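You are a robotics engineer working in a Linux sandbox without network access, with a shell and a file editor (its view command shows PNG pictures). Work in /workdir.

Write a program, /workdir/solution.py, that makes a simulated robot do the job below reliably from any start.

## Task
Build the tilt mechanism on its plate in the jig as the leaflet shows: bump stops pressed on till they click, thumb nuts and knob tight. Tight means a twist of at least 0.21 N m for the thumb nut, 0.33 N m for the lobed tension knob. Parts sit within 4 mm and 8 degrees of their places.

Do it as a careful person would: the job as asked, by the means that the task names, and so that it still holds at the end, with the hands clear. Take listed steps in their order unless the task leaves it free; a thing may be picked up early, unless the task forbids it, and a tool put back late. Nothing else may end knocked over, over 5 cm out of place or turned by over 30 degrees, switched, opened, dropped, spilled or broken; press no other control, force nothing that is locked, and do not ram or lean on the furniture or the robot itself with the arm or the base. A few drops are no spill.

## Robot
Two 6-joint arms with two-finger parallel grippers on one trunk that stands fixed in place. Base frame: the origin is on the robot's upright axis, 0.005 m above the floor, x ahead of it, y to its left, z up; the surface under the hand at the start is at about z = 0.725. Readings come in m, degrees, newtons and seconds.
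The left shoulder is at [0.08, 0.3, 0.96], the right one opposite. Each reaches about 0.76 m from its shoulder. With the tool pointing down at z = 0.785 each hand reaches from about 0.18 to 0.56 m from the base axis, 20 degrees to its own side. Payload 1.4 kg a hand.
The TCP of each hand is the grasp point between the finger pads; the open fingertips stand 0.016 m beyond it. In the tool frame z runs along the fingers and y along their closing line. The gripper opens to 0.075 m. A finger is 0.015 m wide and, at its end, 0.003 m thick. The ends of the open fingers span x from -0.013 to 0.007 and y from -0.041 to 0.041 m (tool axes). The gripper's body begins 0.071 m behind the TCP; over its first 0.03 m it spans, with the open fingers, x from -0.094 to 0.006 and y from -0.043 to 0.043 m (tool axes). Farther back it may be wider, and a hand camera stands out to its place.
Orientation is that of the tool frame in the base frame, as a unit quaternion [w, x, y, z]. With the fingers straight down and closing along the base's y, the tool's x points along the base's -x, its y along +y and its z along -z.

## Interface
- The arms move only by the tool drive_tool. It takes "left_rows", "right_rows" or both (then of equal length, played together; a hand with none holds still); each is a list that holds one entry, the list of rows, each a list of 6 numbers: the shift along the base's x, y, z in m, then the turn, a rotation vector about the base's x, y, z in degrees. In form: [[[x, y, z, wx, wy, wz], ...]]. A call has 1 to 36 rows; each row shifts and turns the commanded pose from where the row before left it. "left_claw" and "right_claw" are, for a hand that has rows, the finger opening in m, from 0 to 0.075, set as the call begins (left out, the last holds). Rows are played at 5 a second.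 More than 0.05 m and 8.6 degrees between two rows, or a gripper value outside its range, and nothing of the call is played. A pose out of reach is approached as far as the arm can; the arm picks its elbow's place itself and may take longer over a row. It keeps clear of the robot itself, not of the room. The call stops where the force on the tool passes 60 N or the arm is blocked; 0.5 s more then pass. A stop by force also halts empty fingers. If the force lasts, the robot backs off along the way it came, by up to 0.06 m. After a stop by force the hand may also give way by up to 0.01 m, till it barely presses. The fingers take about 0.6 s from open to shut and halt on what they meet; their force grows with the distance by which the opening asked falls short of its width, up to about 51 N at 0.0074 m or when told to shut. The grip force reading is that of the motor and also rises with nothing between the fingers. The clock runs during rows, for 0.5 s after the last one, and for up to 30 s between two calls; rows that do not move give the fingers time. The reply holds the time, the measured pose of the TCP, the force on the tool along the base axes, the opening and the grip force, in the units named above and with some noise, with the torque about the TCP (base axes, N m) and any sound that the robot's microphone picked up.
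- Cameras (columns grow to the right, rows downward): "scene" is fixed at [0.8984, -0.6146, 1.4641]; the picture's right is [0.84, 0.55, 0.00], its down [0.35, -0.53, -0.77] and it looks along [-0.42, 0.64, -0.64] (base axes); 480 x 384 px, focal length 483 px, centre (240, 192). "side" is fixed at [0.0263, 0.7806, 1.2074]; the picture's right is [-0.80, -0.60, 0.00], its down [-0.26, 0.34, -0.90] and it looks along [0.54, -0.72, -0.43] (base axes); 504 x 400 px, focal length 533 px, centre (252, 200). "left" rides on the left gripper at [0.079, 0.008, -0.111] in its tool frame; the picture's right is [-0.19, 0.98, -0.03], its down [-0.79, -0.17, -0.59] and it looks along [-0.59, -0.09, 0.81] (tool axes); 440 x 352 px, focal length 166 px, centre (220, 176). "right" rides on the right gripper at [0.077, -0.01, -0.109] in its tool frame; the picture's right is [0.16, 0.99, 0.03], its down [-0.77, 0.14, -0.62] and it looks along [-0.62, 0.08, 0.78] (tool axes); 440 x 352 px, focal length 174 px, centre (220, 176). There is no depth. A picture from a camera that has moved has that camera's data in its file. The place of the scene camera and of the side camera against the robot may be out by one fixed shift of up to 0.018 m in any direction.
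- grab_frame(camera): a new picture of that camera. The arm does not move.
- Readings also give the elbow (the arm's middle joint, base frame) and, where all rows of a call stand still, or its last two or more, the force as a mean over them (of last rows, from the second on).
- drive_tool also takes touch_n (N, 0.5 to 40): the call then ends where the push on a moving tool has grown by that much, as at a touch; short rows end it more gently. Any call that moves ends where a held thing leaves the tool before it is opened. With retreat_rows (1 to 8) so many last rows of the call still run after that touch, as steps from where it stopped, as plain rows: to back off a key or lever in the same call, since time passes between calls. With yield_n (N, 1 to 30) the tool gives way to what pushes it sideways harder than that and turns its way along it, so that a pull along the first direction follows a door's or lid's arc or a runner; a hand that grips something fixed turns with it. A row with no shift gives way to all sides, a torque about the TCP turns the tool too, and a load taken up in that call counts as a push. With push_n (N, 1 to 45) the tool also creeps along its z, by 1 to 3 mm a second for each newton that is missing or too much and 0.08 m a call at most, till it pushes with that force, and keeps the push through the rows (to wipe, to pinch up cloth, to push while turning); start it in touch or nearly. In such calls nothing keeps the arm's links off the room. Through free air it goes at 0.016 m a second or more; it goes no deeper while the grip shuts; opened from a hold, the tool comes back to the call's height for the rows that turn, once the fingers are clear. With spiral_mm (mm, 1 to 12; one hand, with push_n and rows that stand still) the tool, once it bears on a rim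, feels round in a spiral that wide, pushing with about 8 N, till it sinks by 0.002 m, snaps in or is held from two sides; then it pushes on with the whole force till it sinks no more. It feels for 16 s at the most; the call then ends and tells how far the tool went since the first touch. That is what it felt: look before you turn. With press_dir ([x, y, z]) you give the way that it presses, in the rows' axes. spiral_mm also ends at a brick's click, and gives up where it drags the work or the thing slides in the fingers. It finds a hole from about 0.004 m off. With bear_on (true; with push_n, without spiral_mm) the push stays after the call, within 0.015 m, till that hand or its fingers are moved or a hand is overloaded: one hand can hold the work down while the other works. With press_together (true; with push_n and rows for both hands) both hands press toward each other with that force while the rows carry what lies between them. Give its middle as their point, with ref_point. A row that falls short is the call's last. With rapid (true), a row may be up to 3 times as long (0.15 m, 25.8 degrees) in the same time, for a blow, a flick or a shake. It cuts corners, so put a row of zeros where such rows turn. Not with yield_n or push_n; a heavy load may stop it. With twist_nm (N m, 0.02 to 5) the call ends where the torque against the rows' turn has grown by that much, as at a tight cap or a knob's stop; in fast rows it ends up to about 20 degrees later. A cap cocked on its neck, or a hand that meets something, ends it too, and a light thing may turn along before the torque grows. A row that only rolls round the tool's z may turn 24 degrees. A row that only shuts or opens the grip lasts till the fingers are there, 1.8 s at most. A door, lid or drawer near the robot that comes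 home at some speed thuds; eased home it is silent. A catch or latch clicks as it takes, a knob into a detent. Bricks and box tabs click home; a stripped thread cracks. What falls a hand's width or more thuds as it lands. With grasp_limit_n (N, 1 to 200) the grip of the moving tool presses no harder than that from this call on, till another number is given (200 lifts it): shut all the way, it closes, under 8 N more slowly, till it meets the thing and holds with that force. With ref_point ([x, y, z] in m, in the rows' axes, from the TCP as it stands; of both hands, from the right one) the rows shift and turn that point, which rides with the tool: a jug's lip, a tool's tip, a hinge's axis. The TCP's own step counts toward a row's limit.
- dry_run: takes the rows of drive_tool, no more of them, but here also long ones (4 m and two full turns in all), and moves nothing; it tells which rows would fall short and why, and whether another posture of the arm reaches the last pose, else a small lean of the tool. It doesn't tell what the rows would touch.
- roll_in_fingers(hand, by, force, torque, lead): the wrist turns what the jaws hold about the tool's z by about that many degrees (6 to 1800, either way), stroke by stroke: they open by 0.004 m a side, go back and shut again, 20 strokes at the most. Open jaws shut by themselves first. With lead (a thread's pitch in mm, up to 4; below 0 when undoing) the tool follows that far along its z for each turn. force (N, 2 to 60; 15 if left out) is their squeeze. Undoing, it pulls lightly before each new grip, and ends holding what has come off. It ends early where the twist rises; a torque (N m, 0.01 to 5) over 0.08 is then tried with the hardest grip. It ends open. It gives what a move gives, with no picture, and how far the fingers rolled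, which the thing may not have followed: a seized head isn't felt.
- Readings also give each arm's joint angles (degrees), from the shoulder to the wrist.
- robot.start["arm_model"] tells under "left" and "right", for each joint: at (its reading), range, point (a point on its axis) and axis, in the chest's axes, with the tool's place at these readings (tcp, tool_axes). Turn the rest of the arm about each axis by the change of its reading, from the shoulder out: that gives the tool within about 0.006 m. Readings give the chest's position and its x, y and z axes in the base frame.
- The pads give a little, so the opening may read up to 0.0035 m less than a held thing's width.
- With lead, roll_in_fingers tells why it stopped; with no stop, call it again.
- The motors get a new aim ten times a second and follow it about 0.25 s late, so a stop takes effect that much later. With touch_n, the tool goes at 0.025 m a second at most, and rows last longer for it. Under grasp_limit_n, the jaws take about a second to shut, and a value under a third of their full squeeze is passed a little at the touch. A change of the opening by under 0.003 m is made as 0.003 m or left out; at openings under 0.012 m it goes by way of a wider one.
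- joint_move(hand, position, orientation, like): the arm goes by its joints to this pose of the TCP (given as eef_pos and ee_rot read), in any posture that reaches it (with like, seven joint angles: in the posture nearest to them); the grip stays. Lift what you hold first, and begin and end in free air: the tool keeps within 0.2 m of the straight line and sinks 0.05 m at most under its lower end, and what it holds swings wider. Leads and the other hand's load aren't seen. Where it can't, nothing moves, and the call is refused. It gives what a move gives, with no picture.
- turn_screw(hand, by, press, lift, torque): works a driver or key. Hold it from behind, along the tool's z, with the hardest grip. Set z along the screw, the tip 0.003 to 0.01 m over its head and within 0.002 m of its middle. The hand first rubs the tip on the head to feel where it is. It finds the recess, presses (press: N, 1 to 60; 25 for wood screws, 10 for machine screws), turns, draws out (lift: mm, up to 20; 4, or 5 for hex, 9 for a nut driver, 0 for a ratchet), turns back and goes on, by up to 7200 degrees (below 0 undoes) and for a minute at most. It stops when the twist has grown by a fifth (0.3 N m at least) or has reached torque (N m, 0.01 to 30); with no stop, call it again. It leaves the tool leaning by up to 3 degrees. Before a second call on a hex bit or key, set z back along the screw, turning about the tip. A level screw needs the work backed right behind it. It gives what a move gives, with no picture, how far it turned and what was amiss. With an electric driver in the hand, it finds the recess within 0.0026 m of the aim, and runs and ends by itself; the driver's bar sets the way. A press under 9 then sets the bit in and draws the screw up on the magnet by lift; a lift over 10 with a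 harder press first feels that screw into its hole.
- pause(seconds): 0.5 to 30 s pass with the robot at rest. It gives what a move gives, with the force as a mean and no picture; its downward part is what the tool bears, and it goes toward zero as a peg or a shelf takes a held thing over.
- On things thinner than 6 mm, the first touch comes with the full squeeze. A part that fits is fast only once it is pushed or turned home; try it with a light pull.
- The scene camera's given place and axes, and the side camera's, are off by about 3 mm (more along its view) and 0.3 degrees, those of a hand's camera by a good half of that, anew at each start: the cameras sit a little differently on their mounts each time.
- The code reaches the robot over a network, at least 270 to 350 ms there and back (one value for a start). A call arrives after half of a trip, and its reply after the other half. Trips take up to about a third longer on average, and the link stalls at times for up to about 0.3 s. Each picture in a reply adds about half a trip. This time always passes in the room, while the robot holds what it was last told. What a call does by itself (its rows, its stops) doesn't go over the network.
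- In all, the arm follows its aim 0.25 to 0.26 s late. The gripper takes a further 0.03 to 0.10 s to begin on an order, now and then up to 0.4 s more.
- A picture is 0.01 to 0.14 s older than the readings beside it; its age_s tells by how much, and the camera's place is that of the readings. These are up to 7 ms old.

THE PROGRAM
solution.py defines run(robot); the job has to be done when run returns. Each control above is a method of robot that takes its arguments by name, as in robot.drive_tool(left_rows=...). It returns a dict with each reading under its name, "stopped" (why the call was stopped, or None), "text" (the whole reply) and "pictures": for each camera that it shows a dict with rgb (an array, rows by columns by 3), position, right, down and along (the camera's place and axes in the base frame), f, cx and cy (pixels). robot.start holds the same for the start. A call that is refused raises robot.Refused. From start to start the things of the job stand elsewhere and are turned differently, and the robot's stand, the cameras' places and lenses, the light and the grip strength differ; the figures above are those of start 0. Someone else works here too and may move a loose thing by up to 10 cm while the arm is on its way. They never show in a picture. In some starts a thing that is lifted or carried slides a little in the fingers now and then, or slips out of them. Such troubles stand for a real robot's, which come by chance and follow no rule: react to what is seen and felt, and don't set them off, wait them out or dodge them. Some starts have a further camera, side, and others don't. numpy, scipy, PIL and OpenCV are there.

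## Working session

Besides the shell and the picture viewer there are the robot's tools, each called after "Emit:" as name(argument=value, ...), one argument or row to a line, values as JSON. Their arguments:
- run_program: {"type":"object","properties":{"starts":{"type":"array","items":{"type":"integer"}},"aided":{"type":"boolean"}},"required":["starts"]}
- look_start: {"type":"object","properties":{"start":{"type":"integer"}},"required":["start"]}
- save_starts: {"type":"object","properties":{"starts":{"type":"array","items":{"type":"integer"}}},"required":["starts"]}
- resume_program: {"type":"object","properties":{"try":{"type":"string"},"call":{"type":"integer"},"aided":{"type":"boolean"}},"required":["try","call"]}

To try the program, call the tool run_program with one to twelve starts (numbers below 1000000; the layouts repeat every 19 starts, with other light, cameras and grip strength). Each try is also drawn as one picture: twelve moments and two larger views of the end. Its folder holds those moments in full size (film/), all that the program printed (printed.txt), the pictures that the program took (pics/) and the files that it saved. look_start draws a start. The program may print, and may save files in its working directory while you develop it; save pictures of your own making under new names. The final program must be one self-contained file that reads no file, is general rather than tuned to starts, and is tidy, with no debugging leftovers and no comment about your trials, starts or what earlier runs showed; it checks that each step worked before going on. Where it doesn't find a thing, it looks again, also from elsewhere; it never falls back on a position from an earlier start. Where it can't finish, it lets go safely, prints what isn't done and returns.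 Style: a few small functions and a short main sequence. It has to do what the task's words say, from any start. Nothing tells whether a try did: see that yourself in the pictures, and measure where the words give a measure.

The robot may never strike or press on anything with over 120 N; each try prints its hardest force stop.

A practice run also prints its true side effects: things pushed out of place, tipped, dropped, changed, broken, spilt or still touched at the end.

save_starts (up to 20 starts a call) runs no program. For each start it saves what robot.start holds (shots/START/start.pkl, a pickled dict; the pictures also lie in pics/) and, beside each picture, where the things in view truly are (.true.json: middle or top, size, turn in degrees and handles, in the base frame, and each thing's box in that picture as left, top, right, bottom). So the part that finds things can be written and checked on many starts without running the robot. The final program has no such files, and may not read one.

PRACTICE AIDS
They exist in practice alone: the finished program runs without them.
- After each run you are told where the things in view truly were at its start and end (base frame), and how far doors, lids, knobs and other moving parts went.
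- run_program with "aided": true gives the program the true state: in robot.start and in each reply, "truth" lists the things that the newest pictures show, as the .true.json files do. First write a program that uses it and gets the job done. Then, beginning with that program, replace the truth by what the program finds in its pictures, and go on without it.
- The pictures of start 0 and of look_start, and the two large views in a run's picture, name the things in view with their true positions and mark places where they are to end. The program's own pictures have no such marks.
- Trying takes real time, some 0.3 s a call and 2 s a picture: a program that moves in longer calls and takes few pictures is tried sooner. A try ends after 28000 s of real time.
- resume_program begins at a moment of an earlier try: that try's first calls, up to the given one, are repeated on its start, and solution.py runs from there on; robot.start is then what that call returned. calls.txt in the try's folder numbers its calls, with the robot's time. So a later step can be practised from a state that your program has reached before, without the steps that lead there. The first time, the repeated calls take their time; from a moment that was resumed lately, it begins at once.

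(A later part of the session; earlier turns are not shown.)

Emit:
run_program(
  starts=[4,5,7,9,10,18,0,1],
  aided=true,
)

```text
start 4: the program ran to its end; ended at 679 s after 351 calls; force stops 0; side effects: none; picture: runs/011_start4/film.png
truly, at the start (base frame, m): saddle bush middle [0.427, 0.203, 0.752], turned 29.0 degrees; saddle bush middle [0.403, 0.155, 0.752], turned -93.0 degrees; pivot pin middle [0.471, 0.299, 0.76], turned -90.0 degrees; small spring middle [0.407, 0.086, 0.749], turned 146.0 degrees; height lever rod middle [0.536, 0.356, 0.76], turned -90.0 degrees; spacer sleeve middle [0.377, 0.238, 0.745], turned 29.0 degrees; spacer sleeve middle [0.531, 0.187, 0.756], turned -46.0 degrees; spacer sleeve middle [0.66, 0.183, 0.756], turned 113.0 degrees; spacer sleeve middle [0.621, -0.055, 0.756], turned 167.0 degrees; mechanism cover middle [0.494, -0.239, 0.768], turned 96.0 degrees; tension spring middle [0.646, 0.08, 0.761], turned -90.0 degrees; thrust disc middle [0.598, -0.219, 0.751], turned -90.0 degrees; bump stop middle [0.442, 0.152, 0.749], turned 155.0 degrees; bump stop middle [0.628, 0.268, 0.749], turned 146.0 degrees; thumb nut middle [0.399, -0.161, 0.748], turned 67.0 degrees; thumb nut middle [0.384, -0.032, 0.739], turned -150.0 degrees
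truly, at the end (base frame, m): saddle bush middle [0.379, 0.076, 0.752], turned 17.0 degrees; saddle bush middle [0.347, 0.033, 0.752], turned -104.0 degrees; pivot pin middle [0.441, 0.161, 0.76], turned -101.0 degrees; small spring middle [0.337, -0.035, 0.749], turned 134.0 degrees; height lever rod middle [0.517, 0.204, 0.76], turned -101.0 degrees; spacer sleeve middle [0.448, 0.091, 0.756], turned -47.0 degrees; spacer sleeve middle [0.478, 0.04, 0.756], turned -58.0 degrees; spacer sleeve middle [0.604, 0.01, 0.756], turned 102.0 degrees; spacer sleeve middle [0.518, -0.215, 0.756], turned 155.0 degrees; mechanism cover middle [0.356, -0.37, 0.768], turned 85.0 degrees; tension spring middle [0.569, -0.088, 0.761], turned -102.0 degrees; thrust disc middle [0.463, -0.372, 0.751], turned -101.0 degrees; bump stop middle [0.445, -0.167, 0.756], turned 33.0 degrees; bump stop middle [0.248, 0.463, 0.738], turned 128.0 degrees; thumb nut middle [0.279, -0.275, 0.748], turned 56.0 degrees; thumb nut middle [0.262, -0.006, 0.736], turned -145.0 degrees

start 5: the program ran to its end; ended at 369 s after 186 calls; force stops 0; side effects: tm stop0 is still touched; picture: runs/011_start5/film.png
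truly, at the start (base frame, m): saddle bush middle [0.606, 0.326, 0.753], turned 104.0 degrees; saddle bush middle [0.457, 0.221, 0.753], turned 92.0 degrees; pivot pin middle [0.448, 0.343, 0.76], turned -88.0 degrees; small spring middle [0.402, 0.261, 0.749], turned -111.0 degrees; height lever rod middle [0.513, 0.403, 0.76], turned -88.0 degrees; spacer sleeve middle [0.635, 0.316, 0.756], turned 75.0 degrees; spacer sleeve middle [0.366, 0.153, 0.745], turned 7.0 degrees; spacer sleeve middle [0.656, -0.004, 0.756], turned 110.0 degrees; spacer sleeve middle [0.566, -0.125, 0.756], turned -102.0 degrees; mechanism cover middle [0.497, -0.231, 0.768], turned 124.0 degrees; tension spring middle [0.651, -0.089, 0.761], turned -152.0 degrees; thrust disc middle [0.6, -0.18, 0.752], turned -88.0 degrees; bump stop middle [0.399, 0.214, 0.75], turned 174.0 degrees; bump stop middle [0.392, 0.178, 0.75], turned -128.0 degrees; thumb nut middle [0.387, 0.094, 0.748], turned 57.0 degrees; thumb nut middle [0.372, -0.166, 0.736], turned 87.0 degrees
truly, at the end (base frame, m): saddle bush middle [0.531, 0.305, 0.753], turned 101.0 degrees; saddle bush middle [0.376, 0.208, 0.753], turned 89.0 degrees; pivot pin middle [0.375, 0.331, 0.76], turned -91.0 degrees; small spring middle [0.325, 0.251, 0.749], turned -114.0 degrees; height lever rod middle [0.443, 0.387, 0.76], turned -91.0 degrees; spacer sleeve middle [0.56, 0.294, 0.756], turned 72.0 degrees; spacer sleeve middle [0.271, 0.15, 0.745], turned -25.0 degrees; spacer sleeve middle [0.563, -0.027, 0.756], turned 107.0 degrees; spacer sleeve middle [0.466, -0.143, 0.756], turned -105.0 degrees; mechanism cover middle [0.392, -0.245, 0.768], turned 121.0 degrees; tension spring middle [0.553, -0.111, 0.761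], turned -155.0 degrees; thrust disc middle [0.497, -0.199, 0.752], turned -91.0 degrees; bump stop middle [0.281, 0.47, 0.796], turned 159.0 degrees; bump stop middle [0.267, 0.196, 0.737], turned 174.0 degrees; thumb nut middle [0.3, 0.085, 0.748], turned 53.0 degrees; thumb nut middle [0.254, -0.166, 0.736], turned 65.0 degrees
,path,gap,**k)
                ~~~~~~~^^^^^^^^^^^^^^^^
  File "/workdir/src/f_hand.py", line 102, in follow
    self.take(self.robot.drive_tool(**options))
              ~~~~~~~~~~~~~~~~~~~~~^^^^^^^^^^^
  File "/workdir/dev/harness.py", line 12, in f
    r=getattr(s._r,name)(**k);s.n+=1;s.t=r.get('t',s.t);s.truth=r.get('truth',s.truth);s.last=r
           ~~~~~~~~~~~~^^
Refused: row 12 steps farther than a row can; nothing moved

start 7: the program ran to its end; ended at 680 s after 351 calls; force stops 0; side effects: none; picture: runs/011_start7/film.png
truly, at the start (base frame, m): saddle bush middle [0.395, -0.236, 0.743], turned 43.0 degrees; saddle bush middle [0.371, -0.007, 0.731], turned -42.0 degrees; pivot pin middle [0.485, 0.171, 0.75], turned -96.0 degrees; height lever rod middle [0.554, 0.218, 0.75], turned -96.0 degrees; spacer sleeve middle [0.65, 0.147, 0.746], turned -159.0 degrees; spacer sleeve middle [0.47, 0.063, 0.746], turned -50.0 degrees; spacer sleeve middle [0.669, -0.139, 0.735], turned -154.0 degrees; spacer sleeve middle [0.685, 0.038, 0.735], turned 178.0 degrees; mechanism cover middle [0.46, -0.37, 0.755], turned -34.0 degrees; tension spring middle [0.655, -0.007, 0.751], turned 105.0 degrees; thrust disc middle [0.555, -0.336, 0.742], turned -96.0 degrees; bump stop middle [0.389, 0.074, 0.732], turned 177.0 degrees; bump stop middle [0.659, 0.192, 0.74], turned 131.0 degrees; thumb nut middle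 [0.358, -0.142, 0.727], turned -123.0 degrees; thumb nut middle [0.351, -0.202, 0.727], turned -32.0 degrees; thumb nut middle [0.211, -0.4, 0.727], turned 1.0 degrees
truly, at the end (base frame, m): saddle bush middle [0.213, -0.379, 0.743], turned 36.0 degrees; saddle bush middle [0.45, -0.019, 0.743], turned 80.0 degrees; pivot pin middle [0.356, 0.012, 0.75], turned -103.0 degrees; small spring middle [0.695, 0.201, 0.727], turned 157.0 degrees; height lever rod middle [0.43, 0.05, 0.75], turned -104.0 degrees; spacer sleeve middle [0.516, -0.033, 0.746], turned -167.0 degrees; spacer sleeve middle [0.327, -0.093, 0.746], turned -57.0 degrees; spacer sleeve middle [0.297, 0.177, 0.727], turned 37.0 degrees; spacer sleeve middle [0.424, 0.038, 0.738], turned -14.0 degrees; mechanism cover middle [0.26, -0.52, 0.755], turned -42.0 degrees; tension spring middle [0.501, -0.186, 0.751], turned 98.0 degrees; thrust disc middle [0.359, -0.499, 0.742], turned -103.0 degrees; bump stop middle [0.213, -0.604, 0.742], turned 122.0 degrees; bump stop middle [0.348, -0.3, 0.746], turned 84.0 degrees; thumb nut middle [0.238, -0.117, 0.727], turned -126.0 degrees; thumb nut middle [0.224, -0.172, 0.727], turned -9.0 degrees
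,path,gap,**k)
                ~~~~~~~^^^^^^^^^^^^^^^^
  File "/workdir/src/f_hand.py", line 102, in follow
    self.take(self.robot.drive_tool(**options))
              ~~~~~~~~~~~~~~~~~~~~~^^^^^^^^^^^
  File "/workdir/dev/harness.py", line 12, in f
    r=getattr(s._r,name)(**k);s.n+=1;s.t=r.get('t',s.t);s.truth=r.get('truth',s.truth);s.last=r
           ~~~~~~~~~~~~^^
Refused: row 14 steps farther than a row can; nothing moved

start 9: the simulator could not run this start; take another

start 10: the program ran to its end; ended at 679 s after 319 calls; force stops 0; side effects: none; picture: runs/011_start10/film.png
truly, at the start (base frame, m): saddle bush middle [0.564, 0.186, 0.753], turned 153.0 degrees; saddle bush middle [0.43, 0.0, 0.745], turned -170.0 degrees; pivot pin middle [0.49, 0.309, 0.76], turned -85.0 degrees; small spring middle [0.636, 0.332, 0.749], turned 135.0 degrees; height lever rod middle [0.547, 0.368, 0.76], turned -85.0 degrees; spacer sleeve middle [0.497, 0.263, 0.756], turned 77.0 degrees; spacer sleeve middle [0.624, 0.273, 0.756], turned 4.0 degrees; spacer sleeve middle [0.665, 0.231, 0.756], turned 78.0 degrees; spacer sleeve middle [0.668, -0.012, 0.756], turned 53.0 degrees; mechanism cover middle [0.551, -0.207, 0.768], turned 101.0 degrees; tension spring middle [0.719, -0.097, 0.761], turned 24.0 degrees; thrust disc middle [0.656, -0.172, 0.752], turned -85.0 degrees; bump stop middle [0.442, 0.163, 0.75], turned -109.0 degrees; bump stop middle [0.466, 0.245, 0.75], turned 108.0 degrees; thumb nut middle [0.445, 0.077, 0.748], turned 76.0 degrees; thumb nut middle [0.444, -0.171, 0.737], turned 96.0 degrees
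truly, at the end (base frame, m): saddle bush middle [0.365, 0.291, 0.753], turned 153.0 degrees; saddle bush middle [0.224, -0.002, 0.742], turned -172.0 degrees; pivot pin middle [0.292, 0.415, 0.76], turned -85.0 degrees; small spring middle [0.439, 0.436, 0.749], turned 134.0 degrees; height lever rod middle [0.352, 0.473, 0.76], turned -85.0 degrees; spacer sleeve middle [0.3, 0.369, 0.756], turned 76.0 degrees; spacer sleeve middle [0.426, 0.377, 0.756], turned 4.0 degrees; spacer sleeve middle [0.471, 0.337, 0.756], turned 73.0 degrees; spacer sleeve middle [0.466, 0.092, 0.756], turned 52.0 degrees; mechanism cover middle [0.347, -0.102, 0.768], turned 101.0 degrees; tension spring middle [0.516, 0.006, 0.761], turned 24.0 degrees; thrust disc middle [0.452, -0.068, 0.752], turned -85.0 degrees; bump stop middle [0.382, 0.116, 0.756], turned -48.0 degrees; bump stop middle [0.261, 0.312, 0.752], turned -155.0 degrees; thumb nut middle [0.245, 0.183, 0.748], turned 76.0 degrees; thumb nut middle [0.25, -0.181, 0.737], turned 76.0 degrees

start 18: the program ran to its end; ended at 965 s after 531 calls; force stops 0; side effects: none; picture: runs/011_start18/film.png
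truly, at the start (base frame, m): saddle bush middle [0.342, 0.045, 0.749], turned -104.0 degrees; saddle bush middle [0.376, -0.141, 0.76], turned -137.0 degrees; pivot pin middle [0.457, 0.231, 0.768], turned -91.0 degrees; small spring middle [0.642, 0.178, 0.756], turned -108.0 degrees; height lever rod middle [0.525, 0.287, 0.768], turned -91.0 degrees; spacer sleeve middle [0.491, 0.081, 0.764], turned -58.0 degrees; spacer sleeve middle [0.52, 0.217, 0.764], turned 172.0 degrees; spacer sleeve middle [0.674, -0.108, 0.752], turned 31.0 degrees; spacer sleeve middle [0.596, 0.045, 0.764], turned -102.0 degrees; mechanism cover middle [0.476, -0.308, 0.776], turned 66.0 degrees; tension spring middle [0.63, -0.068, 0.769], turned 4.0 degrees; thrust disc middle [0.574, -0.294, 0.759], turned -91.0 degrees; bump stop middle [0.61, 0.191, 0.757], turned 97.0 degrees; bump stop middle [0.387, 0.132, 0.757], turned -128.0 degrees; thumb nut middle [0.356, -0.192, 0.744], turned -154.0 degrees; thumb nut middle [0.393, -0.25, 0.755], turned -161.0 degrees
truly, at the end (base frame, m): saddle bush middle [0.256, 0.054, 0.749], turned 173.0 degrees; saddle bush middle [0.376, -0.043, 0.764], turned -100.0 degrees; pivot pin middle [0.404, -0.049, 0.767], turned -101.0 degrees; small spring middle [0.41, -0.021, 0.76], turned -161.0 degrees; height lever rod middle [0.458, -0.018, 0.77], turned -100.0 degrees; spacer sleeve middle [0.392, 0.037, 0.768], turned -53.0 degrees; spacer sleeve middle [0.446, 0.028, 0.768], turned 167.0 degrees; spacer sleeve middle [0.674, -0.108, 0.752], turned 31.0 degrees; spacer sleeve middle [0.417, -0.135, 0.768], turned -78.0 degrees; mechanism cover middle [0.353, -0.296, 0.776], turned 57.0 degrees; tension spring middle [0.542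, -0.081, 0.769], turned -5.0 degrees; thrust disc middle [0.452, -0.296, 0.759], turned -100.0 degrees; bump stop middle [0.291, -0.274, 0.757], turned 97.0 degrees; bump stop middle [0.428, -0.089, 0.763], turned 7.0 degrees; thumb nut middle [0.23, -0.176, 0.744], turned -164.0 degrees; thumb nut middle [0.279, -0.226, 0.755], turned -169.0 degrees
h,path,gap,**k)
                ~~~~~~~^^^^^^^^^^^^^^^^
  File "/workdir/src/f_hand.py", line 102, in follow
    self.take(self.robot.drive_tool(**options))
              ~~~~~~~~~~~~~~~~~~~~~^^^^^^^^^^^
  File "/workdir/dev/harness.py", line 12, in f
    r=getattr(s._r,name)(**k);s.n+=1;s.t=r.get('t',s.t);s.truth=r.get('truth',s.truth);s.last=r
           ~~~~~~~~~~~~^^
Refused: row 3 steps farther than a row can; nothing moved

start 0: the program ran to its end; ended at 1018 s after 454 calls; force stops 0; side effects: none; picture: runs/011_start0/film.png
truly, at the start (base frame, m): saddle bush middle [0.404, 0.287, 0.736], turned 99.0 degrees; saddle bush middle [0.613, 0.298, 0.748], turned 118.0 degrees; pivot pin middle [0.484, 0.367, 0.756], turned -86.0 degrees; small spring middle [0.414, 0.116, 0.733], turned 56.0 degrees; height lever rod middle [0.547, 0.428, 0.756], turned -86.0 degrees; spacer sleeve middle [0.539, 0.275, 0.752], turned 7.0 degrees; spacer sleeve middle [0.512, 0.227, 0.752], turned 34.0 degrees; spacer sleeve middle [0.614, 0.24, 0.752], turned 105.0 degrees; spacer sleeve middle [0.662, 0.148, 0.752], turned 53.0 degrees; mechanism cover middle [0.562, -0.205, 0.764], turned 79.0 degrees; tension spring middle [0.713, -0.093, 0.757], turned 16.0 degrees; thrust disc middle [0.65, -0.146, 0.747], turned -86.0 degrees; bump stop middle [0.483, 0.219, 0.745], turned -157.0 degrees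; bump stop middle [0.431, 0.075, 0.745], turned -132.0 degrees; thumb nut middle [0.431, -0.151, 0.732], turned -64.0 degrees; thumb nut middle [0.444, -0.073, 0.744], turned 139.0 degrees
truly, at the end (base frame, m): saddle bush middle [0.477, 0.041, 0.743], turned 165.0 degrees; saddle bush middle [0.527, 0.428, 0.748], turned 116.0 degrees; pivot pin middle [0.4, 0.5, 0.756], turned -88.0 degrees; small spring middle [0.271, 0.107, 0.733], turned 65.0 degrees; height lever rod middle [0.465, 0.56, 0.756], turned -88.0 degrees; spacer sleeve middle [0.452, 0.407, 0.752], turned 5.0 degrees; spacer sleeve middle [0.423, 0.36, 0.752], turned 32.0 degrees; spacer sleeve middle [0.526, 0.37, 0.752], turned 103.0 degrees; spacer sleeve middle [0.57, 0.276, 0.752], turned 51.0 degrees; mechanism cover middle [0.459, -0.074, 0.764], turned 78.0 degrees; tension spring middle [0.613, 0.034, 0.757], turned 15.0 degrees; thrust disc middle [0.548, -0.017, 0.747], turned -88.0 degrees; bump stop middle [0.482, 0.18, 0.752], turned -141.0 degrees; bump stop middle [0.388, 0.0, 0.747], turned -32.0 degrees; thumb nut middle [0.254, -0.158, 0.732], turned -70.0 degrees; thumb nut middle [0.346, 0.063, 0.744], turned 137.0 degrees

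start 1: the program ran to its end; ended at 627 s after 319 calls; force stops 0; side effects: none; picture: runs/011_start1/film.png
truly, at the start (base frame, m): saddle bush middle [0.549, 0.166, 0.752], turned 137.0 degrees; saddle bush middle [0.423, 0.182, 0.752], turned -71.0 degrees; pivot pin middle [0.481, 0.292, 0.759], turned 94.0 degrees; small spring middle [0.567, 0.196, 0.749], turned -120.0 degrees; height lever rod middle [0.541, 0.35, 0.759], turned -86.0 degrees; spacer sleeve middle [0.492, 0.203, 0.756], turned -3.0 degrees; spacer sleeve middle [0.5, 0.159, 0.756], turned -175.0 degrees; spacer sleeve middle [0.692, 0.024, 0.756], turned -56.0 degrees; spacer sleeve middle [0.704, -0.084, 0.756], turned -104.0 degrees; mechanism cover middle [0.552, -0.248, 0.767], turned 92.0 degrees; tension spring middle [0.649, 0.051, 0.76], turned -95.0 degrees; thrust disc middle [0.635, -0.196, 0.751], turned -86.0 degrees; bump stop middle [0.647, 0.311, 0.749], turned -69.0 degrees; bump stop middle [0.54, 0.266, 0.749], turned -106.0 degrees; thumb nut middle [0.438, -0.177, 0.748], turned 10.0 degrees; thumb nut middle [0.46, -0.147, 0.748], turned 126.0 degrees
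truly, at the end (base frame, m): saddle bush middle [0.44, 0.095, 0.754], turned 101.0 degrees; saddle bush middle [0.238, 0.206, 0.752], turned -66.0 degrees; pivot pin middle [0.287, 0.321, 0.759], turned 98.0 degrees; small spring middle [0.381, 0.232, 0.749], turned -115.0 degrees; height lever rod middle [0.342, 0.383, 0.759], turned -82.0 degrees; spacer sleeve middle [0.305, 0.233, 0.756], turned 1.0 degrees; spacer sleeve middle [0.317, 0.19, 0.756], turned -170.0 degrees; spacer sleeve middle [0.52, 0.07, 0.756], turned -52.0 degrees; spacer sleeve middle [0.541, -0.036, 0.756], turned -99.0 degrees; mechanism cover middle [0.403, -0.212, 0.767], turned 97.0 degrees; tension spring middle [0.475, 0.094, 0.76], turned -90.0 degrees; thrust disc middle [0.481, -0.153, 0.751], turned -82.0 degrees; bump stop middle [0.237, 0.069, 0.738], turned -106.0 degrees; bump stop middle [0.396, 0.028, 0.755], turned 149.0 degrees; thumb nut middle [0.283, -0.151, 0.748], turned 15.0 degrees; thumb nut middle [0.303, -0.119, 0.748], turned 130.0 degrees
```

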